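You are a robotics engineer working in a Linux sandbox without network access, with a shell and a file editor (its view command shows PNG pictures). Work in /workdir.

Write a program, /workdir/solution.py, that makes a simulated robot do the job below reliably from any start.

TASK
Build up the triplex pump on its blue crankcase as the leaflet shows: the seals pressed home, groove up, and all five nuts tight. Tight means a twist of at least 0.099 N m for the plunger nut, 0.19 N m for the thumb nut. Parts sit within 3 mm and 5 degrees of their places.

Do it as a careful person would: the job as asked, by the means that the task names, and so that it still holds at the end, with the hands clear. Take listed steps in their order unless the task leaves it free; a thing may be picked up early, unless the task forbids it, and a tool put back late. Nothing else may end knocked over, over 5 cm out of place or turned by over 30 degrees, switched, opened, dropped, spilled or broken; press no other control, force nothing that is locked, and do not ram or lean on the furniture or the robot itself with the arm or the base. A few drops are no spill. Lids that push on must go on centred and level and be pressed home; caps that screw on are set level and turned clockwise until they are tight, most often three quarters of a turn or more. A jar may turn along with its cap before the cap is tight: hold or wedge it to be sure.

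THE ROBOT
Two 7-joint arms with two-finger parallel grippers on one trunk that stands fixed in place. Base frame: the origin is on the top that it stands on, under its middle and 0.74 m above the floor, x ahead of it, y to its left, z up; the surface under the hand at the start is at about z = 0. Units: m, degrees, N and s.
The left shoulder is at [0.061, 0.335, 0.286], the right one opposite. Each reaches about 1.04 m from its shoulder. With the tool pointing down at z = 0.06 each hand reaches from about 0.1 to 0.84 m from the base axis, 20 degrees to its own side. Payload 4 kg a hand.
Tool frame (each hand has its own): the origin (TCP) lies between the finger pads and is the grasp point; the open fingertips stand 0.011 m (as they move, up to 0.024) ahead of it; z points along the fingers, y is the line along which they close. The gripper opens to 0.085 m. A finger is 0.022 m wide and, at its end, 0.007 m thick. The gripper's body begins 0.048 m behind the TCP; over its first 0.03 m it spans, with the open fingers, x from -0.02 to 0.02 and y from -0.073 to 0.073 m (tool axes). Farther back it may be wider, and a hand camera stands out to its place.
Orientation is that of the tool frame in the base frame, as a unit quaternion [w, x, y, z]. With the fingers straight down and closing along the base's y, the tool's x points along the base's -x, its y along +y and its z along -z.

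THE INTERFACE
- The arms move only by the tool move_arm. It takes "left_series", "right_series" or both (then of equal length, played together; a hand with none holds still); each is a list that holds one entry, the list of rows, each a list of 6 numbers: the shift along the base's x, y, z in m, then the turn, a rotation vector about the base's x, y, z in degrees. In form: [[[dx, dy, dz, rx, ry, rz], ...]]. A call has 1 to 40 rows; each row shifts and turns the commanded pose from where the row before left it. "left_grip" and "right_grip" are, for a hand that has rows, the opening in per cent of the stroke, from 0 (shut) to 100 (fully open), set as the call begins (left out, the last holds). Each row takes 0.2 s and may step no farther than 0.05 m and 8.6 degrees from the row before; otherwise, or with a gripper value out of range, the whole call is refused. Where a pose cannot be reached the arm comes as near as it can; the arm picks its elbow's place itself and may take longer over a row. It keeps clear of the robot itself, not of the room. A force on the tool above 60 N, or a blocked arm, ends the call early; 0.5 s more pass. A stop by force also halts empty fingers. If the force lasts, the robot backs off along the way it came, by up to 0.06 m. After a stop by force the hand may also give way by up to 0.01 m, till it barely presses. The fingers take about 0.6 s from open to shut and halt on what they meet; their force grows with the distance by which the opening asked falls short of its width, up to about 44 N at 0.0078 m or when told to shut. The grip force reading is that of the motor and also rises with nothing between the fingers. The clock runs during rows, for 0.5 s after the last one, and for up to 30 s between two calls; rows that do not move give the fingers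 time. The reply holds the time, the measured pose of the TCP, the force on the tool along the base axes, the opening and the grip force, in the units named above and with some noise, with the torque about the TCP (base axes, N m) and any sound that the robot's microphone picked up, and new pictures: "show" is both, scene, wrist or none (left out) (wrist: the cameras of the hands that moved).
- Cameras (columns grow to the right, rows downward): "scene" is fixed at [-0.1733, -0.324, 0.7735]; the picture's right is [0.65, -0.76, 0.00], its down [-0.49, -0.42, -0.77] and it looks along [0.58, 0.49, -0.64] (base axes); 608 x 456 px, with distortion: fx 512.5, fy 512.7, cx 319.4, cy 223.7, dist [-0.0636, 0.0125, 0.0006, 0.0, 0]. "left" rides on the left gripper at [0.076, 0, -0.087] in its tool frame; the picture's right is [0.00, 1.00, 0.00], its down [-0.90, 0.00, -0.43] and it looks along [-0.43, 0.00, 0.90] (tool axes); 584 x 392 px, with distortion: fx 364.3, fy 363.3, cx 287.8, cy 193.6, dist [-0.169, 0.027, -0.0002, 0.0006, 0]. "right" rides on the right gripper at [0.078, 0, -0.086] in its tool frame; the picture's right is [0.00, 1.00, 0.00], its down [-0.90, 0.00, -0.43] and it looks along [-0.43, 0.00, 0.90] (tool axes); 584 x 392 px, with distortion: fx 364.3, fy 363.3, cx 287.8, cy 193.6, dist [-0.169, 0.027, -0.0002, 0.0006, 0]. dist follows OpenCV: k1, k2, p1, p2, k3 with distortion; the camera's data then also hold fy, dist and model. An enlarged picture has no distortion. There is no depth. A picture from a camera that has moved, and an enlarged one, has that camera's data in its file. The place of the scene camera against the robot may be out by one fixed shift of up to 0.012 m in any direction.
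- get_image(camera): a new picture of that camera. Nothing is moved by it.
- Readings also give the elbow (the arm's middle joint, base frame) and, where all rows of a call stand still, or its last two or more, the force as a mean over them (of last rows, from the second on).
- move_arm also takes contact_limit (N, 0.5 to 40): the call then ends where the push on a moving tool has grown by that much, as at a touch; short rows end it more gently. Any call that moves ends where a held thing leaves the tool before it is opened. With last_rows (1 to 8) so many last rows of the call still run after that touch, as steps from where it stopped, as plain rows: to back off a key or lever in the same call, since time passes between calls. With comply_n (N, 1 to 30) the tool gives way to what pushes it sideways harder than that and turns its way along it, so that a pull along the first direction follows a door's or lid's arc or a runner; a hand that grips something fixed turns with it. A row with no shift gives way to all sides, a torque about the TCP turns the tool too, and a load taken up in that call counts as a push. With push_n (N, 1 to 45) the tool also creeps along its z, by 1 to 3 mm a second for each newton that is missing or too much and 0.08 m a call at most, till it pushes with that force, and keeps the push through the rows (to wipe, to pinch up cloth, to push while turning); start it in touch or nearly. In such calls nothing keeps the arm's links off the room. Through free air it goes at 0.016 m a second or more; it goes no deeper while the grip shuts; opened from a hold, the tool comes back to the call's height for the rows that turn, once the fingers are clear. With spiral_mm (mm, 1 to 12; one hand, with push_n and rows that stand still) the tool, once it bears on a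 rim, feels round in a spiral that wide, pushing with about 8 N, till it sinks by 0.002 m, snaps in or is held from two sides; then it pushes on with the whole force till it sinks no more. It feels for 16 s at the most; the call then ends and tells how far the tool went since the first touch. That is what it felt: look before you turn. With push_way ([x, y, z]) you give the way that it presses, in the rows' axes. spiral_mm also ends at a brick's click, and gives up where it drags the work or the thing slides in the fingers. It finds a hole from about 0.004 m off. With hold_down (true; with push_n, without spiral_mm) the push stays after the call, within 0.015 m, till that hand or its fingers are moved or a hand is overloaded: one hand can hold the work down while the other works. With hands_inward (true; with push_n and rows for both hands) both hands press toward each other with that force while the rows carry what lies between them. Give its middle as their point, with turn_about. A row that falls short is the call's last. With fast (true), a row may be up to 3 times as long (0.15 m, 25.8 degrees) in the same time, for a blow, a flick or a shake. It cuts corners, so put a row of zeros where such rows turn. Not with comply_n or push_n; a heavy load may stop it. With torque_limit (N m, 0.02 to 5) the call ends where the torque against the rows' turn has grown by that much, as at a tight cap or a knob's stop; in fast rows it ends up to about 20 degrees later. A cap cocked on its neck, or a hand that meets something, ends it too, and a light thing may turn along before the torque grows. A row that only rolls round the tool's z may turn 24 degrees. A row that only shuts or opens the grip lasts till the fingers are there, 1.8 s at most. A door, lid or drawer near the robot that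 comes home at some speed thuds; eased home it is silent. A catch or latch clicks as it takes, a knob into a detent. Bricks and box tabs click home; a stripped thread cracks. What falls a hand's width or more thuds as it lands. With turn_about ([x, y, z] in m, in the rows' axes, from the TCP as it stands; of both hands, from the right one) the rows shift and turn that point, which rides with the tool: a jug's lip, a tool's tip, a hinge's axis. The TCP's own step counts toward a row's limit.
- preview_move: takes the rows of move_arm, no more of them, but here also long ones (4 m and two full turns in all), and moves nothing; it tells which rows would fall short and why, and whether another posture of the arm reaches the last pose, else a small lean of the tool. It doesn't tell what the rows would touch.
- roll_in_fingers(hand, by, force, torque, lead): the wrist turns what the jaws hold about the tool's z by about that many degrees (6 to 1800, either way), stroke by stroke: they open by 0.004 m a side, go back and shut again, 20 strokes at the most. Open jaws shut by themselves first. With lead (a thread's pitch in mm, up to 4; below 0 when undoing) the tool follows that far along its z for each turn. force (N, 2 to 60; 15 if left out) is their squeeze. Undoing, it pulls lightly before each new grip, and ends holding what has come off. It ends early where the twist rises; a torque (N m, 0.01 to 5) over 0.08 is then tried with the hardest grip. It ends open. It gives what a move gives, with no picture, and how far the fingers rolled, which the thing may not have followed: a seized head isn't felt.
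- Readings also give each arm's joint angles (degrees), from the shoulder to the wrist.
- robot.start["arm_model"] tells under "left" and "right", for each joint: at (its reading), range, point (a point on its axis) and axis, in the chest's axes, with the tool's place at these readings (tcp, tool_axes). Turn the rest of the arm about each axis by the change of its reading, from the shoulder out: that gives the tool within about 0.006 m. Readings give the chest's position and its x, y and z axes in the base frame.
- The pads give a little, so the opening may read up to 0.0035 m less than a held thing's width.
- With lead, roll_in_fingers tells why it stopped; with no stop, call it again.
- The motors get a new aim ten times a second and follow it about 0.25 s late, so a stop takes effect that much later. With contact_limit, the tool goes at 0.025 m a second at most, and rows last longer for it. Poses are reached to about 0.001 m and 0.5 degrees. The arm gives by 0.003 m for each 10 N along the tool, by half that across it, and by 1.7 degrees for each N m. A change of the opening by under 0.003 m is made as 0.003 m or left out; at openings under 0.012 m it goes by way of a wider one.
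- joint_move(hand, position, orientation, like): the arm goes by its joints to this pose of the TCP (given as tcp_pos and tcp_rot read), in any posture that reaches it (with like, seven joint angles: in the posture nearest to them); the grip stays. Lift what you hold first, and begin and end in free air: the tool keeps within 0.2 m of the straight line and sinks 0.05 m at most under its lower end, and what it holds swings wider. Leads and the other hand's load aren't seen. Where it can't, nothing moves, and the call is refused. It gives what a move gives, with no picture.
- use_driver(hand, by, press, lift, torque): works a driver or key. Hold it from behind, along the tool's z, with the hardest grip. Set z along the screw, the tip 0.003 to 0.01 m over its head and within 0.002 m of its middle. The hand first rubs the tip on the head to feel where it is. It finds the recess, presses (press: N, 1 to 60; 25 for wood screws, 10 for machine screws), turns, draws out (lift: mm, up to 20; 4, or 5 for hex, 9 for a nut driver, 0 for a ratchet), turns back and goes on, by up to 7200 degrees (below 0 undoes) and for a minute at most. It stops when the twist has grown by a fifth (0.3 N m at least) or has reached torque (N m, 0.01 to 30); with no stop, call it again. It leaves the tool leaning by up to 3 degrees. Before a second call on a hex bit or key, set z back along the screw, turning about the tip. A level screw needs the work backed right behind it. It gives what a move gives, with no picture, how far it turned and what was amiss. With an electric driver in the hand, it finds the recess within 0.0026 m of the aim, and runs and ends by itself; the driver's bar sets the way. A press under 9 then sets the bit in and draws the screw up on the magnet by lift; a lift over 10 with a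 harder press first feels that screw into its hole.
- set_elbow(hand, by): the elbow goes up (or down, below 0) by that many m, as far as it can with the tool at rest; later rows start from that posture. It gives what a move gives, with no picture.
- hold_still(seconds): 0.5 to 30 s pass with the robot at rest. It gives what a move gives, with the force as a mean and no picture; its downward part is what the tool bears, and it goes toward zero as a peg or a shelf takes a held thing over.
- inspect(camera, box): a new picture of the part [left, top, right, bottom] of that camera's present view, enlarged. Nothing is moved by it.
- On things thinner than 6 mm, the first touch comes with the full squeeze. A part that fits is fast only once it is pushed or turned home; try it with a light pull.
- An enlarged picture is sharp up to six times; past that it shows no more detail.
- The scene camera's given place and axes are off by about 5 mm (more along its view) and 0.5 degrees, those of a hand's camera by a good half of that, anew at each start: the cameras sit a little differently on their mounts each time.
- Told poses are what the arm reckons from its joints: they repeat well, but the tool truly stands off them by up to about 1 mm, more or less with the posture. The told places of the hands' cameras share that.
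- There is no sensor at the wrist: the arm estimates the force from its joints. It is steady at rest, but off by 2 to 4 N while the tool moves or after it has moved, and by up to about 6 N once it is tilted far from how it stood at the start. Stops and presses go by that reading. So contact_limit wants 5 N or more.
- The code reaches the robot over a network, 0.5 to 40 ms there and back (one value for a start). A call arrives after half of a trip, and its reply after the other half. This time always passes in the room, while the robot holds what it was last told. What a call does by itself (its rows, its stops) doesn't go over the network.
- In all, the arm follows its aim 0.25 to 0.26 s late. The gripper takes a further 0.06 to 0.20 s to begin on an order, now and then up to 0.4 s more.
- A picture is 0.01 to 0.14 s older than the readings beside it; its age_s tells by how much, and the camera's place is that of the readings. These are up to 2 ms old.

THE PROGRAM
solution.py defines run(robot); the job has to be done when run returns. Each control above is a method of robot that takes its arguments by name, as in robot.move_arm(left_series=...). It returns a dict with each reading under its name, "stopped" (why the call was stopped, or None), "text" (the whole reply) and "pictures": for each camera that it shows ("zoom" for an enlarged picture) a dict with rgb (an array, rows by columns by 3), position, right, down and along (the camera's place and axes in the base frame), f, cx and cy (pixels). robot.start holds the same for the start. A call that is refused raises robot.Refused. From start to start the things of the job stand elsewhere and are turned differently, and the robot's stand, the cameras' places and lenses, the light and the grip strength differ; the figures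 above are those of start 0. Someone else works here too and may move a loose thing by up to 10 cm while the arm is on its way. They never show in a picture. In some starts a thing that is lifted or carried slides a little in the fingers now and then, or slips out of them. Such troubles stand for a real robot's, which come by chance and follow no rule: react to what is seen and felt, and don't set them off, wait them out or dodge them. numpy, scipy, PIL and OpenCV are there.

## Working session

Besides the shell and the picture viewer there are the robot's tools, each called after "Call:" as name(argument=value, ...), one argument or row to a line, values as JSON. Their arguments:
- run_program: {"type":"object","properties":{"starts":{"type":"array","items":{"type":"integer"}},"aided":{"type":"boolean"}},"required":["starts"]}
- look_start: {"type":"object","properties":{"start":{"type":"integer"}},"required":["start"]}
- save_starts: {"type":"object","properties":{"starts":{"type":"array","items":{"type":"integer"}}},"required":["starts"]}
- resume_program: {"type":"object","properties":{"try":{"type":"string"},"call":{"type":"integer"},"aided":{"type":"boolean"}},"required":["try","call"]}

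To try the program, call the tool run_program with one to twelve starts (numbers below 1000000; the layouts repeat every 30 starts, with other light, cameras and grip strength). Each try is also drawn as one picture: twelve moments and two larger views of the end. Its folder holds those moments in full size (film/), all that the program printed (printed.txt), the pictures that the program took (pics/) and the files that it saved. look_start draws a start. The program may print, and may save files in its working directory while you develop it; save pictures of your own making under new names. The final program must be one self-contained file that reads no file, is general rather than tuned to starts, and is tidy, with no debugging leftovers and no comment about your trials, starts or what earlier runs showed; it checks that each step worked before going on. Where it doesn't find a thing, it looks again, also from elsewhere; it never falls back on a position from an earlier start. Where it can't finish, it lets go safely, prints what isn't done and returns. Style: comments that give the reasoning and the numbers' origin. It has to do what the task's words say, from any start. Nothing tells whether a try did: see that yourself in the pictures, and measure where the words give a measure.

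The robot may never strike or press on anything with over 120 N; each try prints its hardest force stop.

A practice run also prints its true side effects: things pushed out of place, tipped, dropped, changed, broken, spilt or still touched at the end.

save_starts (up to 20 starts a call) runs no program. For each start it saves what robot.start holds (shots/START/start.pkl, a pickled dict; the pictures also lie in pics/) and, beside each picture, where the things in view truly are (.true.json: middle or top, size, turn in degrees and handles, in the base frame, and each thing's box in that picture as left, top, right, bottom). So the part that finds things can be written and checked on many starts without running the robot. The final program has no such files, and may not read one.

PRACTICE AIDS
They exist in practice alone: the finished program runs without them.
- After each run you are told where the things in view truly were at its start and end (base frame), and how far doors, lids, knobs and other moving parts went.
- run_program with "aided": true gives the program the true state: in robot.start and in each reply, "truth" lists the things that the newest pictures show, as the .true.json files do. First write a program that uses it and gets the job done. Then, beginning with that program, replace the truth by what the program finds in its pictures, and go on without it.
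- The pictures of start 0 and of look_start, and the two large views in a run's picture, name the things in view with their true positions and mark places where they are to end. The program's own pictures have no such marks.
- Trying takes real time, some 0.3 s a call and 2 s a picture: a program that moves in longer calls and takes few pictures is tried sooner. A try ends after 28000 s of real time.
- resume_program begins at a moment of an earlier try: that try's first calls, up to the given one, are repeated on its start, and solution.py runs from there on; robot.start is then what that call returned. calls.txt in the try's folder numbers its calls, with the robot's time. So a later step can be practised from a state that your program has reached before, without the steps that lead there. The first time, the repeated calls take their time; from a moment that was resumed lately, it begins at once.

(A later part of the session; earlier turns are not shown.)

```bash
cd /workdir && cat src/50_space.py src/60_arm.py src/65_grip.py
```

```text
# ---------------------------------------------------------------------------------------------
# Room for the hand

def fingertip(opening):
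    """How far the fingertips stand ahead of the TCP: each finger swings on a link of 0.057 m."""
    return 0.0243 - 0.057 + np.sqrt(0.057 ** 2 - (opening / 2 - 0.0055) ** 2)


def hand_boxes(opening):
    """The hand's outline as boxes in the tool frame, with y folded to one side. Each row holds
    the least and greatest x and y and the foremost z; all boxes reach back to the wrist."""
    half, tip = opening / 2, fingertip(opening)
    return np.array([[-0.011, 0.011, half, half + 0.007, tip],            # fingertip
                     [-0.011, 0.011, half, half + 0.013, tip - 0.007],    # finger
                     [-0.018, 0.018, -1.0, half + 0.040, tip - 0.044],    # links
                     [-0.021, 0.021, -1.0, 0.074, -0.047],                # palm
                     [-0.039, 0.039, -1.0, 0.074, -0.077],                # body
                     [-0.055, 0.100, -1.0, 0.020, -0.082],                # camera and plug
                     [-0.050, 0.080, -1.0, 0.050, -0.135]])               # wrist module


def clearance(pose, boxes, points):
    """Least distance between the hand and any of the points; zero where they touch."""
    x, y, z = ((points - pose.p) @ pose.R).T
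    near = (np.abs(x) < 0.2) & (np.abs(y) < 0.2) & (z > -WRIST_TO_TCP - 0.05)
    x, y, z = x[near, None], np.abs(y[near, None]), z[near, None]
    gaps = [np.maximum(boxes[:, 0] - x, x - boxes[:, 1]), np.maximum(boxes[:, 2] - y, y - boxes[:, 3]),
            z - boxes[:, 4]]
    return float(np.sqrt(sum(np.maximum(gap, 0) ** 2 for gap in gaps).min(initial=0.01)))


def slab(xs, ys, zs, step=0.01):
    """Points that fill a box; each of xs, ys and zs is a pair of bounds."""
    ticks = [np.linspace(low, high, int(np.ceil((high - low) / step)) + 1) for low, high in (xs, ys, zs)]
    return np.stack(np.meshgrid(*ticks), axis=-1).reshape(-1, 3)


def hide_hand(view, position, axes, opening):
    """Marks the fingers and their links in a picture from the hand's own camera."""
    half, tip = opening / 2 - 0.002, fingertip(opening) + 0.002
    for side in (-1, 1):
        for width, inner, outer, front in ((0.012, 0.0, 0.015, tip), (0.019, -0.004, 0.045, tip - 0.042)):
            corners = slab((-width, width), (half + inner, half + outer), (-0.045, front))
            view.hide(position + (corners * [1, side, 1]) @ axes.T)


def robot_points():
    """The robot's fixed parts: the column under each arm, and the trunk's foot, bracket and pole."""
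    rings = [circle(0, z, 0.050 if z < 0.18 else 0.075, 24)[:, 0] + shoulder * [1, 1, 0]
             for shoulder in SHOULDERS.values() for z in np.arange(0.0, 0.37, 0.02)]
    rings += [circle(-0.16 * z, z, 0.025, 10)[:, 0] for z in np.arange(0.12, 0.8, 0.02)]
    return np.vstack([*rings, circle(0, 0.05, 0.052, 30)[:, 0], slab((-0.11, 0.07), (-0.03, 0.03), (0.115, 0.115))])


def crankcase_points(case):
    """The crankcase's plate with its bolts, its body and shaft, and its rods and studs."""
    posts = [circle(x, z, ROD_RADIUS, 6)[:, 0] for xs, top in ((ROD_XS, ROD_TOP), (STUD_XS, STUD_TOP))
             for x in xs for z in np.arange(top, DECK_Z, -0.012)]
    return case.to_base(np.vstack([slab((-0.12, 0.12), (-0.062, 0.062), (0.012, 0.012), 0.006),
                                   slab((-0.093, 0.093), (-0.044, 0.044), (0.03, DECK_Z), 0.009),
                                   slab((-0.06, 0.06), (-0.055, 0.055), (0.032, 0.032), 0.009),
                                   slab((-0.125, 0.125), (-0.012, 0.012), (0.04, 0.04), 0.006), *posts]))


def part_points(part):
    """Points on the outside of a part."""
    kind = part.kind
    if kind is MANIFOLD:
        points = [slab((-0.06, 0.06), (-0.021, 0.021), (kind.height,) * 2, 0.006),
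                  slab((-0.087, 0.087), (-0.009, 0.009), (0.02, EAR_TOP), 0.008),
                  slab((-0.05, 0.05), (-0.026, 0.026), (0.04, 0.04), 0.01)]      # the ports on its sides
    else:
        points = [circle(0, z, kind.radius, 16)[:, 0] for z in np.linspace(0, kind.height, 2 + int(kind.height / 0.015))]
    return part.to_base(np.vstack(points))


def gap(part, places):
    """How far places on the bench lie outside a part's outline."""
    x, y, _ = np.moveaxis(Frame(part.place, part.yaw).from_base(places), -1, 0)
    if part.kind is MANIFOLD:
        return np.minimum(np.hypot(np.maximum(np.abs(x) - 0.042, 0), y) - 0.024,
                          np.hypot(np.maximum(np.abs(x) - STUD_XS[1], 0), y) - EAR_RADIUS)
    if part.tip == LYING:
        return np.maximum(np.abs(x) - part.kind.height / 2, np.abs(y) - part.kind.radius)
    return np.hypot(x, y) - part.kind.radius


class Bench:
    """What is known of the bench: where the loose parts are, and what else is in the hand's way."""

    CELL = 0.01
    FENCE = 0.36                  # the wall stands close behind the leaflet: the hand stays this side of it

    def __init__(self, case):
        self.case, self.parts, self.built, self.mistakes = case, [], [], []
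        self.kinds = (*ROUND_KINDS, MANIFOLD)     # those that are still wanted
        xs, ys = np.arange(-0.7, 0.7, self.CELL), np.arange(0.45, -self.FENCE, -self.CELL)
        self.cells = case.to_base(np.stack(np.broadcast_arrays(xs[:, None], ys[None, :], 0.0), axis=-1))
        fence = case.to_base(slab((-0.9, 0.9), (-self.FENCE,) * 2, (0.0, 0.7), 0.03))
        self.fixed = np.vstack([robot_points(), crankcase_points(case), fence])
        # A cell is known once it has been seen bare, or under a thing whose shape is known.
        self.known = (np.abs(xs[:, None]) < 0.135) & (np.abs(ys[None, :]) < 0.072)
        for foot in (*SHOULDERS.values(), up(0)):
            self.known |= np.linalg.norm((self.cells - foot)[..., :2], axis=-1) < 0.065
        self.others = self.other_things()

    def observe(self, view):
        """Takes in a picture: forgets parts that are gone, adds or corrects those that it shows.
        Returns its materials."""
        for box in (((-0.125, 0.125), (-0.064, 0.064), (0.0, 0.01)), ((-0.125, 0.125), (-0.012, 0.012), (0.0, 0.04)),
                    ((-0.092, 0.092), (-0.045, 0.045), (0.0, DECK_Z)), ((-0.09, 0.09), (-0.012, 0.012), (0.0, 0.125))):
            view.hide(self.case.to_base(slab(*box, step=0.05)))
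        for part in self.built:
            view.hide(part_points(part))
        materials = Materials(view)
        self.parts = [part for part in self.parts if not self.shown_gone(part, view, materials)]
        for part in find_parts(view, materials, self.kinds):
            if self.credit(part) > FAINTEST_PART:
                self.add(part)
        bare = cv2.erode(cv2.blur(materials.bench, (3, 3)), np.ones((3, 3)))
        near = np.linalg.norm(self.cells - view.eye, axis=-1) < 0.7
        seen = ((sample(bare, view.project(self.cells)) > 0.7) & near).astype(np.uint8)
        self.known |= cv2.morphologyEx(seen, cv2.MORPH_OPEN, np.ones((2, 2))) > 0
        self.others = self.other_things()
        return materials

    def credit(self, part):
        """A sighting's score, less something for each time that a close look did not bear it out."""
        return part.score - 0.25 * sum(wrong.kind is part.kind and gap(wrong, part.place) < 0.005 for wrong in self.mistakes)

    def of_kind(self, kind):
        return [part for part in self.parts if part.kind is kind]

    def remove(self, part):
        self.parts = [other for other in self.parts if other is not part]

    def strays(self, view, materials, kind):
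        """Blobs of a kind's colour and size, on ground that was seen bare, that no sure part
        accounts for; the likeliest first. A part that has fallen over looks like that."""
        for part in self.parts:
            if part.score > SURE_PART:
                view.hide(part_points(part))
        found = [stray for stray in find_strays(view, materials, kind) if self.credit(stray) > FAINTEST_PART
                 and self.known[np.linalg.norm(self.cells - stray.place, axis=-1) < self.CELL].any()]
        return sorted(found, key=lambda stray: -self.credit(stray))

    @staticmethod
    def shown_gone(part, view, materials):
        radius = (part.kind.bore + part.kind.face) / 2
        pixels = view.project(part.to_base(circle(0, 0.7 * part.kind.height, radius, 12)[:, 0]))
        return sample(materials.bench, pixels).mean() > 0.75

    def add(self, part):
        """Two parts cannot share a place. The manifold always wins, since its ears look like
        plungers. Else the better sighting does, and of two that agree in kind, the newer; but
        only a close look tells which way up a part is."""
        def outranks(new, old):
            if (new.kind is MANIFOLD) != (old.kind is MANIFOLD):
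                return new.kind is MANIFOLD
            return new.score >= old.score - (0.3 if new.kind is old.kind and old.tip == UPRIGHT else 0.0)

        rivals = [old for old in self.parts if min(gap(old, part.place), gap(part, old.place)) < 0.007
                  or old.kind is part.kind is MANIFOLD]
        if all(outranks(part, old) for old in rivals):
            part.score = max([part.score] + [old.score for old in rivals if old.kind is part.kind])
            self.parts = [old for old in self.parts if old not in rivals] + [part]
            self.known |= gap(part, self.cells) < 0.016

    def other_things(self):
        """Points on top of whatever covers the cells that are not known. Small things lie flat,
        under 0.04 m. A wide one is taken for a leaflet, whose board rises away from the robot
        twice as fast as it recedes, up to 0.27 m."""
        unknown = (~self.known).astype(np.uint8)
        wide = cv2.dilate(cv2.morphologyEx(unknown, cv2.MORPH_OPEN, np.ones((13, 13))), np.ones((3, 3))) & unknown
        depth = np.zeros(wide.shape)
        for row in range(wide.shape[1]):
            depth[:, row] = wide[:, row] * (depth[:, row - 1] + self.CELL)
        heights = np.where(wide, np.minimum(2 * depth, 0.27), 0.04 * unknown)
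        return (self.cells + heights[..., None] * up(1))[heights > 0]

    def build_on(self, part):
        self.built.append(part)
        self.fixed = np.vstack([self.fixed, part_points(part)])

    def obstacles(self, but=None):
        return np.vstack([self.fixed, self.others] + [part_points(part) for part in self.parts if part is not but])


# ---------------------------------------------------------------------------------------------
# Moving an arm

ROW_SHIFT, ROW_TURN, ROWS_A_CALL = 0.045, 8.0, 40         # a little under the interface's limits
OVER_ALL = 0.31                   # TCP height that clears the leaflet, the tallest thing on the bench
WAY_HEIGHTS = (0.13, 0.19, 0.25, OVER_ALL)
WAY_MARGIN = 0.02                 # the arm follows late, and so cuts its curves by about half of this


def arc(side, start, end):
    """Poses, about a row apart, that lead round the shoulder from one pose to another. The yaw
    goes the way that does not pass the wrist's end stop, where the camera looks outward."""
    def polar(pose):
        out = pose.p - SHOULDERS[side]
        return np.array([bearing(out), np.hypot(*out[:2]), out[2], (pose.yaw - bearing(out)) % 360, pose.lean])

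    first, change = polar(start), polar(end) - polar(start)
    length = np.hypot(np.radians(change[0]) * (first[1] + max(change[1], 0)), np.hypot(*change[1:3]))
    turn = np.hypot(change[0] + change[3], change[4])
    count = int(max(length / ROW_SHIFT, turn / ROW_TURN, abs(change[0]) / ROW_TURN)) + 1
    return [Pose(SHOULDERS[side] + about("z", way) @ [radius, 0, height], way + yaw, lean)
            for way, radius, height, yaw, lean in first + np.linspace(0, 1, count + 1)[1:, None] * change]


def straight(start, end, step=ROW_SHIFT):
    yaw, lean = wrap(end.yaw - start.yaw), end.lean - start.lean
    count = int(max(np.linalg.norm(end.p - start.p) / step, np.hypot(yaw, lean) / ROW_TURN)) + 1
    return [Pose(start.p + k * (end.p - start.p), start.yaw + k * yaw, start.lean + k * lean)
            for k in np.linspace(0, 1, count + 1)[1:]]


def route(side, start, goal, boxes, points):
    """Legs of a way between two poses that is in reach and keeps clear, or None. It goes up,
    across and down: as low as it can, and by a detour round the shoulder only if it must."""
    def room(pose):
        return clearance(pose, boxes, points)

    def detour(pose, height, radius):
        out = (pose.p - SHOULDERS[side]) * [1, 1, 0]
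        return Pose(SHOULDERS[side] * [1, 1, 0] + radius * unit(out) + up(height), pose.yaw)

    def passable(leg, margin):
        return all(in_reach(side, pose, 1.0) and room(pose) >= margin for pose in leg)

    lowest = max(start.p[2], goal.p[2])
    rising, sinking = (min(WAY_MARGIN, 0.6 * room(pose)) for pose in (start, goal))
    for radius in (None, 0.34, 0.28, 0.45):
        for height in [lowest] + [z for z in WAY_HEIGHTS if z > lowest + 0.01]:
            first, last = start.at_height(height), goal.at_height(height)
            stops = [first, last] if radius is None else [first, detour(first, height, radius),
                                                          detour(last, height, radius), last]
            legs = [straight(start, first), *(arc(side, a, b) for a, b in zip(stops, stops[1:])), straight(last, goal)]
            margins = [rising, *[min(WAY_MARGIN, 0.8 * room(first), 0.8 * room(last))] * (len(legs) - 2), sinking]
            if all(map(passable, legs, margins)) and (height > 0.3 or min(room(first), room(last)) > 0.008):
                return legs
    return None


class Arm:
    def __init__(self, robot, side):
        self.robot, self.side = robot, side
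        self.mount, self.opening, self.heard = np.zeros(6), STROKE, set()
        self.take(robot.start)
        self.resume()

    def take(self, reply):
        self.reply = reply
        self.heard.update(re.findall(r"\w+", str(reply.get("heard", ""))))
        w, x, y, z = self.read("tcp_rot")
        self.p, self.R = np.array(self.read("tcp_pos")), Rotation.from_quat([x, y, z, w]).as_matrix()

    def read(self, name):
        return self.reply[f"{self.side}_{name}"]

    def resume(self):
        """Rows count from the commanded pose, which a stop or a built-in move leaves at the hand."""
        self.aim_p, self.aim_R = self.p, self.R
        self.pose = Pose.nearest_to(self.p, self.R)

    def follow(self, poses, opening=None, **options):
        """Goes through the poses, one to a row. Returns why it stopped early, or None."""
        if opening is not None:
            self.opening = opening
            options[f"{self.side}_grip"] = float(np.clip(100 * opening / STROKE, 0, 100))
        for first in range(0, len(poses), ROWS_A_CALL):
            rows = []
            for pose in poses[first:first + ROWS_A_CALL]:
                rows.append([float(v) for v in (*(pose.p - self.aim_p), *turn_between(self.aim_R, pose.R))])
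                self.pose, self.aim_p, self.aim_R = pose, pose.p, pose.R
            self.take(self.robot.move_arm(**{f"{self.side}_series": [rows]}, **options))
            if self.reply["stopped"]:
                self.resume()
                if "left the tool" in self.reply["stopped"]:
                    raise Trouble("the part slipped from the fingers")
                return self.reply["stopped"]
        return None

    def arrived(self):
        return (np.linalg.norm(self.p - self.pose.p) < 0.004
                and np.linalg.norm(turn_between(self.R, self.pose.R)) < 2)

    def swing(self, pose):
        """Goes by the joints, which also sets the elbow straight up."""
        x, y, z, w = Rotation.from_matrix(pose.R).as_quat()
        try:
            self.take(self.robot.joint_move(hand=self.side, position=pose.p.tolist(), orientation=[w, x, y, z],
                                            like=posture(self.side, pose).tolist()))
        except self.robot.Refused as refusal:
            raise Trouble(f"the {self.side} arm finds no way: {refusal}")
        self.pose, self.aim_p, self.aim_R = pose, pose.p, pose.R
        if not self.arrived():
            self.resume()
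            raise Trouble(f"the {self.side} arm was held up: {self.reply['stopped']}")

    def wound_up(self):
        """Turning the tool swings the elbow sideways, while the reach is reckoned with it upright."""
        return abs(self.read("joint angles")[2]) > 55

    def rise(self, height, opening=None, step=ROW_SHIFT):
        return self.follow(straight(self.pose, self.pose.at_height(max(height, self.pose.p[2])), step), opening)

    def sink(self, pose, force, step):
        """Goes over a pose, then down to it until the tool meets that force. True if it did."""
        above = pose.at_height(self.pose.p[2])
        return bool(self.follow(straight(self.pose, above) + [above] + straight(above, pose, step), contact_limit=force))

    def set_jaws(self, opening):
        self.follow([self.pose], opening)

    def home(self, toward):
        """A pose high over the bench from which a move by the joints, which may sink, is safe."""
        out = unit((toward - SHOULDERS[self.side]) * [1, 1, 0])
        return Pose(SHOULDERS[self.side] * [1, 1, 0] + 0.38 * out + up(0.36), bearing(-out))

    def draw_in(self):
        """Rises and comes back from wherever the hand is."""
        self.rise(0.33)
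        self.follow(straight(self.pose, Pose(self.home(self.p).p, self.pose.yaw)))

    def look(self):
        view = View(self.robot.get_image(camera=self.side)["pictures"][self.side], self.mount)
        hide_hand(view, self.p, self.R, self.read("width"))
        return view

    def look_closely(self, view, point, radius):
        """An enlarged picture of the ball round a point that `view` has just shown."""
        return View(self.robot.inspect(camera=self.side, box=view.box_around(point, radius))["pictures"]["zoom"], self.mount)


# ---------------------------------------------------------------------------------------------
# Gripping a part

PAD = 0.011                       # half the width of a finger
FLOOR_GAP = 0.002                 # the fingertips stay this far above the bench
# Leaning further, the camera or the wrist would come within 0.02 m of the bench. The two leans
# are a quarter turn apart: gripped at one and set down at the other, a lying part stands up.
LEAN_BACK, LEAN_FORTH = -55, 35
TRUE_ENOUGH = 4                   # a part that leans less than this in the fingers can go on its seat


def open_width(kind):
    """Jaws that pass a part with 8 mm on each side."""
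    return 2 * kind.radius + 0.016


def corner_height(pose, kind):
    """Height of the lowest corner of the fingertips, closed on a part."""
    return pose.p[2] + pose.R[2, 2] * fingertip(2 * kind.radius) - PAD * abs(pose.R[2, 0])


def grip_pose(part, yaw, lean):
    """The pads touch a part along two lines beside its axis. A leaning fingertip has one low
    corner, which must stay off the bench both now and after a quarter turn; so the axis is laid
    `edge` from that corner, and `depth` inside the pad."""
    kind, slant = part.kind, abs(np.sin(np.radians(lean)))
    if part.tip != LYING:
        edge, depth = PAD * (1 - abs(lean) / 60), 0.0
        point = part.place + up(kind.tips if part.tip == UPRIGHT else 0.0)
    elif slant > 0.5:
        point, edge, depth = part.centre, min(0.018, (kind.radius - 0.003) / slant), 0.0012
    else:
        point, edge, depth = part.centre, PAD, 0.005
    pose = Pose(point, yaw, lean)
    pose = pose.moved(-pose.R @ [np.sign(lean) * (PAD - edge), 0, fingertip(2 * kind.radius) - depth])
    return pose.moved(up(max(0.0, FLOOR_GAP - corner_height(pose, kind))))


def hover_pose(pose):
    """From here the camera has the whole of the part that the pose is to grip in its picture."""
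    return pose.moved(up(0.07) + 0.015 * pose.R[:, 0])


class Hold:
    """How a part sits in the fingers: its middle in the tool frame, and the lean that the tool
    would need to have it upright."""

    def __init__(self, kind, centre, lean):
        self.kind, self.centre = kind, np.array(centre, float)
        self.lean = wrap(lean, 180 if kind in REVERSIBLE else 360)
        self.axes = Pose(up(0), 0, self.lean).R.T

    @staticmethod
    def of(part, pose):
        """The hold that jaws closing at a pose get; they push the part to their middle."""
        tip = part.tip if abs(wrap(pose.yaw - part.yaw)) < 90 else -part.tip
        return Hold(part.kind, (part.centre - pose.p) @ pose.R * [1, 0, 1], pose.lean + tip)

    def to_tool(self, points):
        """From the part's own frame."""
        return (points - up(self.kind.height / 2)) @ self.axes.T + self.centre

    def to_base(self, points, arm):
        return self.to_tool(points) @ arm.R.T + arm.p

    def pose_for(self, centre, yaw, lean):
        pose = Pose(centre, yaw, lean)
        return pose.moved(-pose.R @ self.centre)

    def setting_down(self):
        """The tool's lean, and the part's tip, for setting it down as near upright as can be. A
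        part let go within 10 degrees of a flat side settles on that."""
        tip = next(tip for tip in (0, 90, -90, 180) if LEAN_BACK - 10 <= wrap(self.lean - tip) <= LEAN_FORTH + 10)
        return float(np.clip(wrap(self.lean - tip), LEAN_BACK - 2, LEAN_FORTH + 2)), tip

    def relays(self):
        """How often the part has to be set down and gripped anew before it can go on its seat."""
        return 0 if abs(self.lean) < TRUE_ENOUGH else 1 + abs(self.setting_down()[1]) // 90

    def boxes(self):
        radius = self.kind.radius
        half = (STUD_XS[1] + EAR_RADIUS, 0.028) if self.kind is MANIFOLD else (radius, radius)
        corners = self.to_tool(slab((-half[0], half[0]), (-half[1], half[1]), (0, self.kind.height), step=1.0))
        low, high = corners.min(axis=0), corners.max(axis=0)
        return np.vstack([hand_boxes(2 * radius), [low[0], high[0], -1.0, high[1], high[2]]])

    def measured(self, view, arm):
        """The hold as an enlarged picture shows it, and the share of the outline that fits."""
        eye = ((view.eye - arm.p) @ arm.R - self.centre) @ self.axes + up(self.kind.height / 2)
        outline = part_outline(self.kind, eye)

        def model(x):
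            yield view, Hold(self.kind, x[:3], x[3]).to_base(outline, arm)

        expected = np.r_[self.centre, self.lean]
        shift, _ = best_shift(view, self.to_base(outline, arm), grid(0.0005, 0.008, 0.0015, 0.002) @ arm.R.T)
        start = expected + np.r_[shift @ arm.R, 0]
        x, share = fit_edges(model, start, [0.003, 0.001, 0.003, 4.0], (6, 4, 3, 2, 2, 1.5), expected)
        return Hold(self.kind, x[:3], x[3]), share


def room_to_grip(side, part, pose, points):
    """Least clearance of the open hand at a part, or 0 where the arm cannot do it."""
    boxes, hover = hand_boxes(open_width(part.kind)), hover_pose(pose)
    if not (in_reach(side, pose) and in_reach(side, hover, 0.5)):
        return 0.0
    return min(clearance(pose, boxes, points), clearance(hover, boxes, points),
               4 * clearance(pose, boxes[2:], part_points(part)))


def grips(side, part, points):
    """Costs and poses of the ways to grip a part: best with few relays to follow, roomy, and with
    the wrist near the middle of its range."""
    points = points[np.linalg.norm(points - part.place, axis=1) < 0.5]
    yaws = part.yaw + np.array([0, 180]) if part.kind is MANIFOLD or part.tip == LYING else np.arange(0, 360, 10)
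    leans = {UPRIGHT: (0, 8, -8, 16, -16, 24, -24, 32, -32, -40), LYING: (LEAN_BACK, LEAN_FORTH, 0, 16, -16),
             HEADLONG: (LEAN_BACK, LEAN_FORTH, 0, 16, -16, -32)}[part.tip]
    options = []
    for rank, lean in enumerate(leans):
        for pose in (grip_pose(part, yaw, lean) for yaw in yaws):
            cost = 1.5 * Hold.of(part, pose).relays() + rank / 10
            if all(cost < other for other, _ in options):
                room = room_to_grip(side, part, pose, points)
                if room > 0.003:
                    options.append((cost + 0.008 / min(room, 0.025) + abs(posture(side, pose)[6]) / 500, pose))
    return options
```

```bash
cd /workdir && cat src/70_work.py src/80_job.py
```

```text
# ---------------------------------------------------------------------------------------------
# Work on the bench: looking round, picking up, setting down

# Middles of views that cover the bench, in the crankcase frame.
SURVEY = ((-0.3, -0.1), (-0.3, 0.17), (0.0, 0.2), (0.3, 0.17), (0.3, -0.1), (0.0, -0.1))
LOOK_Z = 0.165                    # height of the empty hand's TCP over the crankcase
CLOSE_Z = 0.14                    # and for a close look at the bench


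class Worker:
    """The arm nearer to the crankcase does the job. The other is parked pointing up, and comes
    down only to pass on a part that the first cannot get at."""

    def __init__(self, robot):
        self.robot, self.hold = robot, None
        self.set_case(rough_crankcase([View(picture) for picture in robot.start["pictures"].values()])[0])
        near, far = sorted(SHOULDERS, key=lambda side: np.linalg.norm(SHOULDERS[side] - self.case.p))
        self.main, self.spare = Arm(robot, near), Arm(robot, far)
        self.arm = self.main

    def set_case(self, case):
        """The crankcase is the same from both sides; its y is taken to point to the robot's side."""
        self.case = case if case.from_base(up(0))[1] > 0 else Frame(case.p, case.yaw + 180)
        self.bench = Bench(self.case)

    def park(self, arm):
        """Up there the hand is clear of the wall and of all that the other arm does."""
        shoulder = SHOULDERS[arm.side]
        way = bearing(self.case.to_base([0, 0.15 if arm is self.spare else -0.05, 0]) - shoulder)
        arm.draw_in()
        arm.swing(Pose(shoulder + about("z", way) @ [0.42, 0, 0.70], way + 180, -105))

    def change_to(self, arm):
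        if arm is not self.arm:
            self.unwind()
            self.park(self.arm)
            self.arm = arm
            arm.swing(arm.home(self.case.p))
        if not arm.mount.any():
            views = [self.view_of(self.case.p + up(0.05), 0.22, arm.pose.yaw + turn) for turn in (-50, 50)]
            _, arm.mount, _ = calibrate([view for view in views if view], self.case, 0.0005)

    def way_to(self, pose, opening, points):
        boxes = self.hold.boxes() if self.hold else hand_boxes(opening or self.arm.opening)
        legs = route(self.arm.side, self.arm.pose, pose, boxes, self.bench.obstacles() if points is None else points)
        return legs and [pose for leg in legs for pose in leg + leg[-1:]]

    def unwind(self):
        """Goes home and sets the elbow upright."""
        arm, home = self.arm, self.arm.home(self.case.p)
        way = self.way_to(home, None, None)
        if way is None:
            arm.draw_in()
        elif arm.follow(way):
            raise Trouble(f"the hand met something on its way up: {arm.reply['stopped']}")
        arm.swing(home)

    def go(self, pose, opening=None, points=None):
        """Takes the hand to a pose, and waits till it stands still. False if there is no clear way."""
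        arm = self.arm
        for retry in (False, True):
            way = self.way_to(pose, opening, points)
            if way and (retry or arm.wound_up()):
                self.unwind()
                way = self.way_to(pose, opening, points)
            if way is None:
                return False
            if arm.follow(way, opening):
                raise Trouble(f"the hand met something on its way: {arm.reply['stopped']}")
            if arm.arrived():
                return True
            print('SHORT', arm.p - pose.p)
            arm.resume()
        return False

    def view_of(self, point, height, yaw=None):
        """A picture of a point from a height, as steep as can be and from near `yaw` if that is
        given. An upright upper arm is shunned, since the joints below and above it then wind up."""
        arm, options = self.arm, []
        points = self.bench.fixed if height >= OVER_ALL else self.bench.obstacles()
        for turn in range(0, 360, 15):
            for lean in range(-50, 21, 10):
                pose = Pose.viewing(point, turn, lean, 0.0)
                sight = pose.R @ about("y", -CAMERA_SLANT)[:, 2]
                pose = pose.moved(sight * (height - pose.p[2]) / sight[2])
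                if in_reach(arm.side, pose):
                    detour = 0.7 * len(arc(arm.side, arm.pose, pose)) if yaw is None else 0.4 * abs(wrap(turn - yaw))
                    options.append((abs(lean + CAMERA_SLANT) + detour + max(0, 10 - posture(arm.side, pose)[1]), pose))
        clear = (pose for _, pose in sorted(options, key=lambda option: option[0])
                 if clearance(pose, hand_boxes(STROKE), points) > 0.03)
        return arm.look() if any(self.go(pose, STROKE, points) for pose in islice(clear, 8)) else None

    def find_crankcase(self):
        """Finds it anew from straight above, then from four sides to calibrate the camera."""
        arm = self.arm
        arm.draw_in()
        ring = [Pose.viewing(self.case.p + up(0.05), yaw, 0, 0.27) for yaw in range(0, 360, 5)]
        ring = [pose for pose in ring if in_reach(arm.side, pose) and in_reach(arm.side, pose.at_height(OVER_ALL))]
        ring.sort(key=lambda pose: posture(arm.side, pose)[6], reverse=arm.read("joint angles")[6] > 0)
        arm.swing(ring[0].at_height(OVER_ALL))
        views = [arm.look()]
        case, score = rough_crankcase(views)
        self.set_case(case)
        for k in np.linspace(0, len(ring) - 1, 4).astype(int):
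            if self.go(Pose.viewing(self.case.p + up(0.05), ring[k].yaw, 0, 0.27), STROKE, self.bench.fixed):
                views.append(arm.look())
        case, arm.mount, share = calibrate(views, self.case, 0.02)
        print('case', score, case.p, case.yaw, arm.mount * 1000, share)
        self.set_case(case)
        for view in views:
            view.set_mount(arm.mount)
            self.bench.observe(view)

    def survey(self):
        for x, y in SURVEY:
            view = self.view_of(self.case.to_base([x, y, 0]), OVER_ALL)
            if view:
                self.bench.observe(view)

    def examine(self, guess):
        """Takes a close look at what the hand is over. Returns the part that it is, or None."""
        arm, bench = self.arm, self.bench
        view = arm.look()
        bench.observe(view)
        guess = next((part for part in bench.of_kind(guess.kind) if gap(guess, part.place) < 0.004), guess)
        part = identify(arm.look_closely(view, guess.centre, 0.1 if guess.kind is MANIFOLD else 0.04), guess)
        bench.remove(guess)
        if part:
            bench.add(part)
        else:
            bench.mistakes.append(guess)
        return part

    def search(self, kind, count, places, yaw=None):
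        """Looks at one place after another until `count` loose parts of a kind are known."""
        def done():
            return sum(part.score > SURE_PART for part in self.bench.of_kind(kind)) >= count

        for place in places:
            view = self.view_of(place, OVER_ALL, yaw)
            if view is None:
                continue
            for stray in self.bench.strays(view, self.bench.observe(view), kind)[:3]:
                print('stray', stray.place, stray.score)
                if not done() and self.view_of(stray.place + up(kind.radius), CLOSE_Z):
                    self.examine(stray)
            if done():
                return True
        return False

    def choices(self, arm, parts):
        """Ways for an arm to grip any of these parts, the best first."""
        options = [(cost + 3 * (1 - self.bench.credit(part)), part, pose) for part in parts
                   for cost, pose in grips(arm.side, part, self.bench.obstacles(part))]
        return [option[1:] for option in sorted(options, key=lambda option: option[0])]

    def approach(self, kind):
        """Brings the open hand over a loose part of that kind; returns the part and the pose to grip it in."""
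        for arm in (self.main, self.spare):
            choices = self.choices(arm, self.bench.of_kind(kind))
            if choices:
                self.change_to(arm)
            for part, pose in choices[:30]:
                if self.go(hover_pose(pose), open_width(kind)):
                    return part, pose
        raise Trouble(f"no {kind.name} is found where it can be gripped")

    def pick(self, kind):
        """Grips and lifts a loose part of that kind. Where the close look shows it otherwise than
        was thought, the grip is planned anew."""
        for _ in range(4):
            guess, planned = self.approach(kind)
            part = self.examine(guess)
            if part is None:
                raise Trouble(f"the {kind.name} is not where it was seen")
            turn = wrap(part.yaw - planned.yaw, 180) if kind is MANIFOLD or part.tip == LYING else 0.0
            pose = grip_pose(part, planned.yaw + turn, planned.lean)
            if (part.tip == guess.tip and Hold.of(part, pose).relays() <= Hold.of(guess, planned).relays()
                    and room_to_grip(self.arm.side, part, pose, self.bench.obstacles(part)) > 0.002):
                print('pick', kind.name, part.place, part.tip, round(part.yaw), 'pose', pose.yaw, pose.lean)
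                self.grip(part, pose)
                self.arm.rise(self.arm.p[2] + 0.04, step=0.015)
                return
        raise Trouble(f"the {kind.name} lies where it cannot be gripped")

    def grip(self, part, pose):
        arm = self.arm
        if arm.sink(pose, 10, 0.005) and arm.p[2] > pose.p[2] + 0.002:
            raise Trouble(f"the fingers met something on their way to the {part.kind.name}")
        arm.set_jaws(0.0)
        self.bench.remove(part)
        self.hold = Hold.of(part, Pose.nearest_to(arm.p, arm.R))
        if not self.holding():
            raise Trouble(f"the fingers did not close on the {part.kind.name}")

    def holding(self):
        return self.hold is not None and abs(self.arm.read("width") - 2 * self.hold.kind.radius) < 0.0025

    def measure_hold(self):
        """A part may have slid in the fingers since it was gripped."""
        hold, arm = self.hold, self.arm
        if not self.holding():
            raise Trouble(f"the {hold.kind.name} slipped from the fingers")
        close = arm.look_closely(arm.look(), arm.p + arm.R @ hold.centre, 0.1 if hold.kind is MANIFOLD else 0.03)
        seen, share = hold.measured(close, arm)
        print('hold', hold.kind.name, hold.centre * 1000, round(hold.lean, 1), 'slid', (seen.centre - hold.centre) * 1000, round(seen.lean - hold.lean, 1), 'share', round(share, 2))
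        if share > 0.35:
            self.hold = seen

    def free_spots(self, kind):
        """Places on the bench with room all round and in the working arm's reach, the nearest first."""
        points = self.bench.obstacles()
        points = points[points[:, 2] < 0.15, :2]
        places = [place for place in self.case.to_base(slab((-0.4, 0.4), (-0.05, 0.35), (0, 0), 0.03))
                  if 0.3 < np.linalg.norm((place - SHOULDERS[self.main.side])[:2]) < 0.6
                  and np.linalg.norm((place - SHOULDERS[self.arm.side])[:2]) < 0.7]
        enough = kind.radius + (0.1 if kind is MANIFOLD else 0.05)
        return sorted(places, key=lambda place: np.linalg.norm(place - self.arm.p)
                      - 30 * min(enough, np.linalg.norm(points - place[:2], axis=1).min()))

    def ways_to_set_down(self):
        """The part as it would rest, and the pose that leaves it so, wherever the working arm then
        has a grip on it that is a step ahead."""
        arm, hold, points = self.arm, self.hold, self.bench.obstacles()
        lean, tip = hold.setting_down()
        for place in self.free_spots(hold.kind)[:60]:
            for yaw in arm.pose.yaw + np.array(sorted(range(-150, 181, 30), key=abs)):
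                part = Part(hold.kind, place, yaw + 180 * (tip < 0), abs(tip))
                pose = hold.pose_for(part.centre, yaw, lean)
                pose = pose.moved(up(max(0.0, -corner_height(pose, hold.kind))))
                if room_to_grip(arm.side, part, pose, points) > 0.012 and clearance(pose, hold.boxes(), points) > 0.012:
                    following = min(grips(self.main.side, part, points), key=lambda option: option[0], default=None)
                    if following and Hold.of(part, following[1]).relays() <= part.tip // 90:
                        yield part, pose
                    elif part.tip != LYING and hold.kind is not MANIFOLD:
                        break

    def set_aside(self):
        """Sets the part in the hand down on a free spot of the bench, by touch."""
        arm = self.arm
        for part, pose in islice(self.ways_to_set_down(), 20):
            if self.go(pose.moved(up(0.04))):
                break
        else:
            raise Trouble(f"there is no room to set the {self.hold.kind.name} down")
        arm.follow(straight(arm.pose, pose.moved(up(0.015)), 0.01))
        arm.sink(pose.moved(up(-0.012)), 6, 0.0015)
        print('set down', part.place, part.tip, round(part.yaw), 'lean', pose.lean, (arm.p - pose.p) * 1000)
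        self.let_go()
        self.bench.add(part)
        arm.rise(arm.p[2] + 0.05, step=0.02)

    def let_go(self):
        kind, self.hold = self.hold.kind, None
        self.arm.set_jaws(open_width(kind))


# ---------------------------------------------------------------------------------------------
# The job

# Where each part's foot belongs, in the crankcase frame and in the leaflet's order.
Seat = namedtuple("Seat", "kind x z")
SEATS = [Seat(kind, x, z) for kind, xs, z in (
    (PLUNGER, ROD_XS, DECK_Z), (PLUNGER_NUT, ROD_XS, DECK_Z + PLUNGER.height), (RING, ROD_XS, DECK_Z),
    (SEAL, ROD_XS, DECK_Z + RING.height), (MANIFOLD, [0.0], BOSS_Z), (THUMB_NUT, STUD_XS, BOSS_Z + EAR_TOP)) for x in xs]

# A nut meets its thread `travel` above its seat. `twist` is well above what the task asks for;
# `least` leaves a fifth to spare, for pads that slide round the nut before they get that far.
Thread = namedtuple("Thread", "travel twist least")
THREADS = {PLUNGER_NUT: Thread(0.007, 0.18, 0.12), THUMB_NUT: Thread(0.0078, 0.30, 0.23)}

CARRY_Z = STUD_TOP + 0.012        # height of a part's foot when it arrives over its seat
LEAD_IN = 12                      # N: enough for the chamfers to lead a part onto its rod
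SEATED = 0.0025                   # touch and pictures each tell a height to about 1 mm


class Job(Worker):
    def begin(self):
        self.park(self.spare)
        self.find_crankcase()
        # With the camera looking along the row the jaws close across it, where there is room.
        self.along, self.across = (self.easier_yaw(self.case.yaw + turn) for turn in (0, 90))
        self.go(Pose(self.case.p + up(LOOK_Z), self.along), STROKE, self.bench.fixed)
        self.case = refit_crankcase(self.arm.look(), self.case)
        print('refit', self.case.p, self.case.yaw, self.along, self.across)
        self.survey()

    def easier_yaw(self, yaw):
        """Of a yaw and its opposite, the one with the wrist nearer the middle of its range."""
        return min((yaw, yaw + 180), key=lambda way: abs(posture(self.main.side, Pose(self.case.p + up(LOOK_Z), way))[6]))

    def part_at(self, seat, high=0.0):
        return Part(seat.kind, self.case.to_base([seat.x, 0, seat.z + high]), self.along)

    def pose_at(self, seat, high):
        """The pose that has the part in the hand so high above its seat."""
        lean = 0.0 if seat.kind in THREADS else self.hold.lean
        return self.hold.pose_for(self.part_at(seat, high).centre, self.along, lean)

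    def height_held(self, seat):
        return self.hold.to_base(up(0), self.arm)[2] - seat.z

    def height_seen(self, seat):
        """How far above its seat a look from the side shows the part on its rod, or None if it is not there."""
        arm, part = self.arm, self.part_at(seat)
        yaw = self.along if seat.kind is MANIFOLD else self.across
        if not self.go(Pose(self.case.to_base([seat.x, 0, LOOK_Z + 0.04 * (seat.kind is MANIFOLD)]), yaw), open_width(seat.kind)):
            raise Trouble("there is no way to the crankcase")
        play = (STUD_TOP if seat.kind in (MANIFOLD, THUMB_NUT) else ROD_TOP + 0.003) - seat.z
        close = arm.look_closely(arm.look(), part.centre + up(play / 2), 0.1 if seat.kind is MANIFOLD else 0.04)
        screens = [other for other in self.bench.built if other.kind in (PLUNGER, PLUNGER_NUT)]
        fits = [locate(close, [self.part_at(seat, high)], grid(0.0005, 0.001, 0.001, 0.001), screens)
                for high in np.arange(0.0, play + 0.001, 0.002)]
        seen, votes = max(fits, key=lambda fit: fit[1].sum())
        print('seen', seat.kind.name, seat.x, (seen.place - part.place) * 1000, f"{votes.sum():.0f}/{len(votes)}", f"home {fits[0][1].sum():.0f}")
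        return seen.place[2] - seat.z if votes.mean() > 0.25 else None

    def fetch(self, seat):
        """Brings a part over its seat, upright and in the working arm's fingers."""
        for _ in range(8):
            self.pick(seat.kind)
            if self.arm is self.main and not self.hold.relays():
                if not self.go(self.pose_at(seat, CARRY_Z - seat.z)):
                    raise Trouble("there is no way to the crankcase")
                self.measure_hold()
                if not self.hold.relays():
                    return
            self.set_aside()
        raise Trouble(f"the {seat.kind.name} cannot be got upright in the fingers")

    def lower(self, seat):
        """Lowers the part by touch. Where it bears on an edge, the hand feels round for the way in."""
        arm, rest = self.arm, THREADS[seat.kind].travel if seat.kind in THREADS else 0.0
        for spiral in (False, True, True):
            if spiral:
                arm.follow([arm.pose] * 2, push_n=LEAD_IN, spiral_mm=4)
                arm.resume()
            arm.sink(self.pose_at(seat, -0.012), LEAD_IN, 0.0025)
            print('lowered', seat.kind.name, seat.x, 'high', round((self.height_held(seat) - rest) * 1000, 1))
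            if self.holding() and self.height_held(seat) < rest + 0.003:
                return
        raise Trouble(f"the {seat.kind.name} does not go down onto its seat")

    def press(self, seat):
        """Presses a seal home with the fingertips, which pass the plunger with 2 mm to spare. Push
        fits take 30 N at the most, so the harder press is enough even if no snap is heard."""
        arm, gap = self.arm, 2 * PLUNGER.radius + 0.004
        on_top = Pose(self.part_at(seat, SEAL.height).place, self.along).backed(fingertip(gap))
        arm.follow(straight(arm.pose, on_top.moved(up(0.01)), 0.01))
        arm.set_jaws(gap)
        for force in (24, 38):
            arm.sink(on_top.moved(up(-0.02)), force, 0.0015)
            print('pressed', force, round((arm.p[2] - on_top.p[2]) * 1000, 1), arm.reply.get('heard'))
            pressed = abs(arm.p[2] - on_top.p[2]) < SEATED
            arm.follow([on_top.moved(up(0.004))])
            if "snap" in arm.heard:
                break
        arm.rise(LOOK_Z, open_width(SEAL), 0.025)
        if not pressed:
            raise Trouble("the seal does not go home")

    def screw(self, seat, high):
        """Runs a nut down from that height, two turns at a time with the hand set true again
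        between them. It is tight once the twist has risen twice with next to no turn between."""
        arm, thread = self.arm, THREADS[seat.kind]
        was_tight = False
        for _ in range(10):
            part = self.part_at(seat, max(high, 0.0))
            arm.follow(straight(arm.pose, grip_pose(part, arm.pose.yaw, 0)))
            twist = thread.twist if high > -1.5 * PITCH else thread.least
            reply = self.robot.roll_in_fingers(hand=arm.side, by=120 if was_tight else 720, force=20, torque=twist, lead=1000 * PITCH)
            arm.take(reply)
            arm.resume()
            high -= reply["fingers rolled"] / 360 * PITCH
            slipping = re.search(r"about ([\d.]+) N m", reply["stopped"] or "")
            tight = "torque asked" in (reply["stopped"] or "") or bool(slipping and float(slipping[1]) >= thread.least)
            if tight and was_tight and (slipping or reply["fingers rolled"] < 45):
                break
            was_tight = tight
        else:
            raise Trouble(f"the {seat.kind.name} does not get tight")
        print('screwed', high / PITCH)
        arm.rise(LOOK_Z, open_width(seat.kind), 0.025)

    def put_on(self, seat, high):
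        """Fits a part: a loose one, or the one that already sits so high on its rod."""
        self.arm.heard.clear()
        if high is None:
            self.fetch(seat)
        else:
            part = self.part_at(seat, high)
            pose = grip_pose(part, self.along, 0)
            if not self.go(pose.at_height(max(LOOK_Z, pose.p[2] + 0.04)), open_width(seat.kind)):
                raise Trouble("there is no way to the crankcase")
            self.grip(part, pose)
        self.lower(seat)
        high = self.height_held(seat)
        self.let_go()
        if seat.kind is SEAL:
            self.press(seat)
        elif seat.kind in THREADS:
            self.screw(seat, high)
        else:
            self.arm.rise(LOOK_Z, step=0.025)

    def recover(self, seat, count):
        """Frees the hand, and finds out where the part has got to. Returns its height if it is on its rod."""
        arm, place = self.arm, self.arm.p * [1, 1, 0]
        if self.holding():
            arm.rise(CARRY_Z + 0.05 if gap(self.part_at(seat), place) < 0.02 else 0.08, step=0.015)
            self.set_aside()
        else:
            self.hold = None
            arm.set_jaws(open_width(seat.kind))
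            arm.rise(min(arm.p[2] + 0.09, LOOK_Z + 0.02), step=0.025)
        high = None
        if arm is self.main and np.linalg.norm(place - self.case.p) < 0.15:
            high = self.height_seen(seat)
        if high is None and not self.search(seat.kind, count, [place]) and not self.bench.of_kind(seat.kind):
            places = sorted(self.case.to_base([(x, y, 0) for x, y in SURVEY]), key=lambda spot: np.linalg.norm(spot - place))
            self.search(seat.kind, 1, places, self.along + 100 * len(self.bench.mistakes))
        return high

    def fit(self, seat, count):
        """Puts a part on its seat and sees that it is there; `count` of its kind are still loose."""
        high, trouble = None, None
        for _ in range(12):
            try:
                if trouble:
                    trouble, high = None, self.recover(seat, count)
                self.put_on(seat, high)
                high = self.height_seen(seat)
                if high is None or high > SEATED:
                    raise Trouble(f"the {seat.kind.name} is not seen on its seat")
                self.bench.build_on(self.part_at(seat))
                return
            except Trouble as error:
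                print('TROUBLE', error)
                trouble = error
        raise trouble


def run(robot):
    job = Job(robot)
    job.begin()
    for done, seat in enumerate(SEATS):
        job.bench.kinds = {later.kind for later in SEATS[done:]}
        job.fit(seat, sum(later.kind is seat.kind for later in SEATS[done:]))
    job.arm.rise(OVER_ALL)
```

```bash
cd /workdir && cat dev/harness.py dev/exp1.py dev/data.py dev/edit.py dev/t22.py dev/show.py build.sh; nproc; ls runs | tr '\n' ' '
```

```text
# ---- development harness (not part of the final program)
import pickle as _pickle, time as _time, traceback as _tb
np.set_printoptions(precision=4, suppress=True, linewidth=200)
_run = run
_say = print; _out = open('debug.txt', 'w')
def print(*a, **k):
    _say(*a, file=_out, flush=True)
class _Spy:
    def __init__(s, robot):
        s._r = robot; s.start = robot.start; s.Refused = robot.Refused; s.log = []; s.t = 0
        s.log.append(('start', {}, s._slim(robot.start)))
    def _slim(s, o):
        o = dict(o); o['pictures'] = {c: {k: v for k, v in p.items() if k != 'rgb'} for c, p in o.get('pictures', {}).items()}
        return o
    def __getattr__(s, name):
        def call(**k):
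            t0 = _time.time()
            try: o = getattr(s._r, name)(**k)
            except s.Refused as e:
                print('   REFUSED', name, e); raise
            s.log.append((name, k, s._slim(o)))
            h = k.get('hand') or ('left' if 'left_series' in k else 'right')
            if h + '_tcp_pos' in o and name not in ('get_image', 'inspect'):
                ex = [x for x in o['text'].split('\n') if not x.startswith(('left', 'right', 'chest', 't:', 'stopped', 'truth'))]
                n = len(k[h + '_series'][0]) if name == 'move_arm' else ''
                print(f"   #{len(s.log)-1} {name[:5]} {h[0]}{n} t{o['t']} p{np.array(o[h+'_tcp_pos'])} F{np.array(o[h+'_contact_force'])} Tz{o[h+'_ft_torque'][2]} w{o[h+'_width']} q{np.round(o[h+'_joint angles']).astype(int)}", (o['stopped'] or '')[:110], *ex)
            return o
        return call
def run(robot):
    spy = _Spy(robot); t0 = _time.time(); globals()['SPY'] = spy
    try: _run(spy)
    except Exception: print(_tb.format_exc()); _say(_tb.format_exc()[-300:])
    finally:
        _pickle.dump(spy.log, open('log.pkl', 'wb')); print('real', round(_time.time() - t0), 'from', _time.strftime('%H:%M:%S', _time.gmtime(t0)))


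def _truth(job, kind, place):
    T = [t for t in SPY.log[-1][2].get('truth', []) if np.hypot(*(np.array(t['centre']) - place)[:2]) < 0.03 and t['centre'][2] < 0.03 and t['size'][0] < 0.04]
    print('TRUE', kind.name, place, [(t['name'], t['centre'], t['tilt'], t['yaw']) for t in T])

def _tip_over(job, kind, part, tip):
    """Turns a part a quarter turn toward lying or standing on its head."""
    arm, bench = job.arm, job.bench
    for again in range(2):
        yaws = part.yaw + np.array([0, 180]) if part.tip == LYING else np.arange(0, 360, 10)
        O = [(room_to_grip(arm.side, part, q, bench.obstacles(part)), q) for lean in (LEAN_BACK, LEAN_FORTH) for q in [grip_pose(part, y, lean) for y in yaws]
             if tip == 90 or abs(Hold.of(part, q).lean) > 100]
        pref = LEAN_BACK if np.random.rand() < .5 else LEAN_FORTH
        O = sorted([o for o in O if o[0] > 0.006], key=lambda o: -min(o[0], .02) - .01 * (o[1].lean == pref) + abs(posture(arm.side, o[1])[6]) / 1e5)
        q = next((q for r, q in O[:10] if job.go(hover_pose(q), open_width(kind))), None)
        if q is not None: break
        if part.tip == LYING and not again:
            part = part.moved(0, 180); continue
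        return None
    seen = job.examine(part)
    if seen and seen.tip == part.tip:
        part = seen if part.tip != LYING or abs(wrap(seen.yaw - part.yaw)) < 90 else seen.moved(0, 180)
        bench.remove(seen)
    q = grip_pose(part, q.yaw + (wrap(part.yaw - q.yaw, 180) if part.tip == LYING else 0), q.lean)
    job.grip(part, q); arm.rise(arm.p[2] + 0.04, step=0.015)
    other = LEAN_FORTH + LEAN_BACK - q.lean
    job.hold.setting_down = lambda: (other, 180 if tip == 180 else int(q.lean - other))
    job.set_aside()
    return bench.parts[-1]

def _study(job, kind, part):
    bench = job.bench
    count = len(bench.of_kind(kind)); bench.remove(part)
    found = job.search(kind, count, [part.place + [0.05, -0.04, 0]]); print('FOUND', found); _truth(job, kind, part.place)
    y0 = job.arm.pose.yaw
    for turn, h in ((70, CLOSE_Z), (-70, CLOSE_Z), (120, OVER_ALL)):
        v = job.view_of(part.place + (0 if h == CLOSE_Z else np.array([-.08, .05, 0])), h, y0 + turn)
        if v and h == CLOSE_Z: identify(job.arm.look_closely(v, part.centre, 0.04), part)
    new = [p for p in bench.of_kind(kind) if np.linalg.norm(p.place - part.place) < .015]
    if new and new[0].tip == part.tip and (part.tip != LYING or abs(wrap(new[0].yaw - part.yaw)) < 30): return new[0]
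    print('RESTORED')
    for p in new: bench.remove(p)
    bench.add(part); return part

def _run(robot):
    job = Job(robot); job.begin(); bench = job.bench
    for kind in (SEAL, PLUNGER_NUT, THUMB_NUT, RING, PLUNGER):
        print('=====', kind.name)
        try:
            part = None
            for p in sorted(bench.of_kind(kind), key=lambda p: -p.score):
                part = _tip_over(job, kind, p, 90)
                if part: break
            part = _study(job, kind, part)
            if kind not in REVERSIBLE:
                p = _tip_over(job, kind, part, 180)
                part = _study(job, kind, p) if p else part
            others = [p for p in bench.of_kind(kind) if p is not part]
            choices = job.choices
            job.choices = lambda arm, parts: choices(arm, [p for p in parts if all(np.linalg.norm(p.place - o.place) > .012 for o in others)])
            for _ in range(5):
                job.pick(kind); done = not job.hold.relays(); job.measure_hold(); job.set_aside()
                if done: print('UPRIGHT AGAIN'); break
        except Exception:
            print(_tb.format_exc()); job.hold = None; job.arm.set_jaws(0.05); job.arm.rise(0.16)
            job.search(kind, 9, [job.arm.p * [1, 1, 0]])
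        job.__dict__.pop('choices', None)
import sys;sys.path[:0]=['.','dev']
from sol import *
from mont import *
import pickle,glob,re,json,time
np.set_printoptions(precision=4,suppress=True,linewidth=200)
NAMES={'ceramic plunger':'plunger','plunger nut':'plunger nut','brass ring':'brass ring','plunger seal':'seal','thumb nut':'thumb nut','pump manifold':'manifold'}
class Run:
    def __init__(s,d):
        s.d=d=d if d.startswith('runs') else 'runs/'+d;s.log=pickle.load(open(d+'/log.pkl','rb'));txt=open(d+'/debug.txt').read()
        m=re.search(r'^case \S+ \[(.*?)\] (\S+) \[(.*?)\]',txt,re.M)
        s.case=Frame([float(v) for v in m[1].split()],float(m[2]));s.mount=np.array([float(v) for v in m[3].split()])/1000
        files=[f for f in sorted(glob.glob(d+'/pics/*.png')) if '/000_' not in f];s.pics=[];k=0;s.truth={}
        for i,(name,args,o) in enumerate(s.log):
            for t in o.get('truth',[]):
                if t['name'] in NAMES and i<40: s.truth[(NAMES[t['name']],*t['centre'][:2])]=t
            if i==0: continue
            for c,p in o['pictures'].items():
                s.pics.append((i,c,p,files[k]));k+=1
        s.side=s.pics[0][1]
    def view(s,k):
        i,c,p,f=s.pics[k];v=View(dict(p,rgb=np.array(Image.open(f).convert('RGB'))),s.mount);v.call=i
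        o=[o for n,a,o in s.log[:i+1] if s.side+'_tcp_pos' in o][-1];q=o[s.side+'_tcp_rot']
        v.tcp=np.array(o[s.side+'_tcp_pos']);v.R=Rotation.from_quat([*q[1:],q[0]]).as_matrix();v.w=o[s.side+'_width'];v.zoom=c=='zoom'
        if c!='zoom':hide_hand(v,v.tcp,v.R,v.w)
        return v
    def at(s,call):
        return s.view([p[0] for p in s.pics].index(call))
    def views(s): return [s.view(k) for k in range(len(s.pics))]
def runs(*pats): return [Run(d) for p in pats for d in sorted(glob.glob('runs/'+p))]
def edit(p,*pairs):
    p='/workdir/src/'+p; s=open(p).read()
    for a,b in pairs:
        if isinstance(a,tuple):
            i=s.index(a[0]); j=s.index(a[1],i) if a[1] else len(s); s=s[:i]+b+s[j:]
        else:
            assert a in s,(p,a); s=s.replace(a,b)
    open(p,'w').write(s)
# all zooms of loose parts with truth
from t18 import *
def zooms(pats,kinds=None):
    for r in runs(*pats):
        for k,(i,c,p,f) in enumerate(r.pics):
            if c!='zoom':continue
            T=[t for t in r.log[i][2].get('truth',[]) if t['name'] in NAMES and t['centre'][2]<.03]
            if not T: continue
            if kinds and not any(NAMES[t['name']] in kinds for t in T): continue
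            v=r.view(k)
            t=min(T,key=lambda t:np.linalg.norm(v.project(np.array(t['centre']))-v.size/2))
            if np.linalg.norm(v.project(np.array(t['centre']))-v.size/2)/v.scale(np.array(t['centre']))>.03 or (kinds and NAMES[t['name']] not in kinds): continue
            yield r,v,K[NAMES[t['name']]],t
if __name__=='__main__':
    ims=[];lab=[]
    for r,v,kind,t in zooms(['013_start[08]'],sys.argv[1:]):
        ims.append(draw(v,np.zeros((0,2,3)),np.array(t['centre']),kind.radius*1.6,190));lab.append(f"{r.d[14:]}#{v.call} {t['tilt']}")
    mont(ims,8,'view/a.png',lab)
from data import *
r=Run(sys.argv[1]);calls=[int(a) for a in sys.argv[2:]];ims=[]
for c in calls:
    v=r.at(c);ims.append(v.rgb)
    T=[(t['name'][-9:],t['centre'],t['tilt'],t['yaw']) for t in r.log[c][2].get('truth',[]) if np.hypot(*(np.array(t['centre'][:2])-v.tcp[:2]))<.03 and t['name'] in NAMES]
    print(c,v.tcp,T)
mont(ims,min(3,len(ims)),'view/a.png',calls,.85 if len(ims)>2 else 1)
#!/bin/bash
cd /workdir; cat src/[0-9]*.py > sol.py; cat sol.py $1 > solution.py; python3 -c "import ast;ast.parse(open('solution.py').read())"
2
003_start0 004_start0 005_start0 006_start0 007_start0 008_start0 009_start0 010_start1 010_start16 010_start4 011_start0 011_start10 011_start12 011_start16 011_start2 011_start3 011_start4 011_start5 011_start6 011_start7 011_start8 011_start9 012_start0 012_start1 012_start13 012_start4 013_start0 013_start2 013_start4 013_start8 
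```

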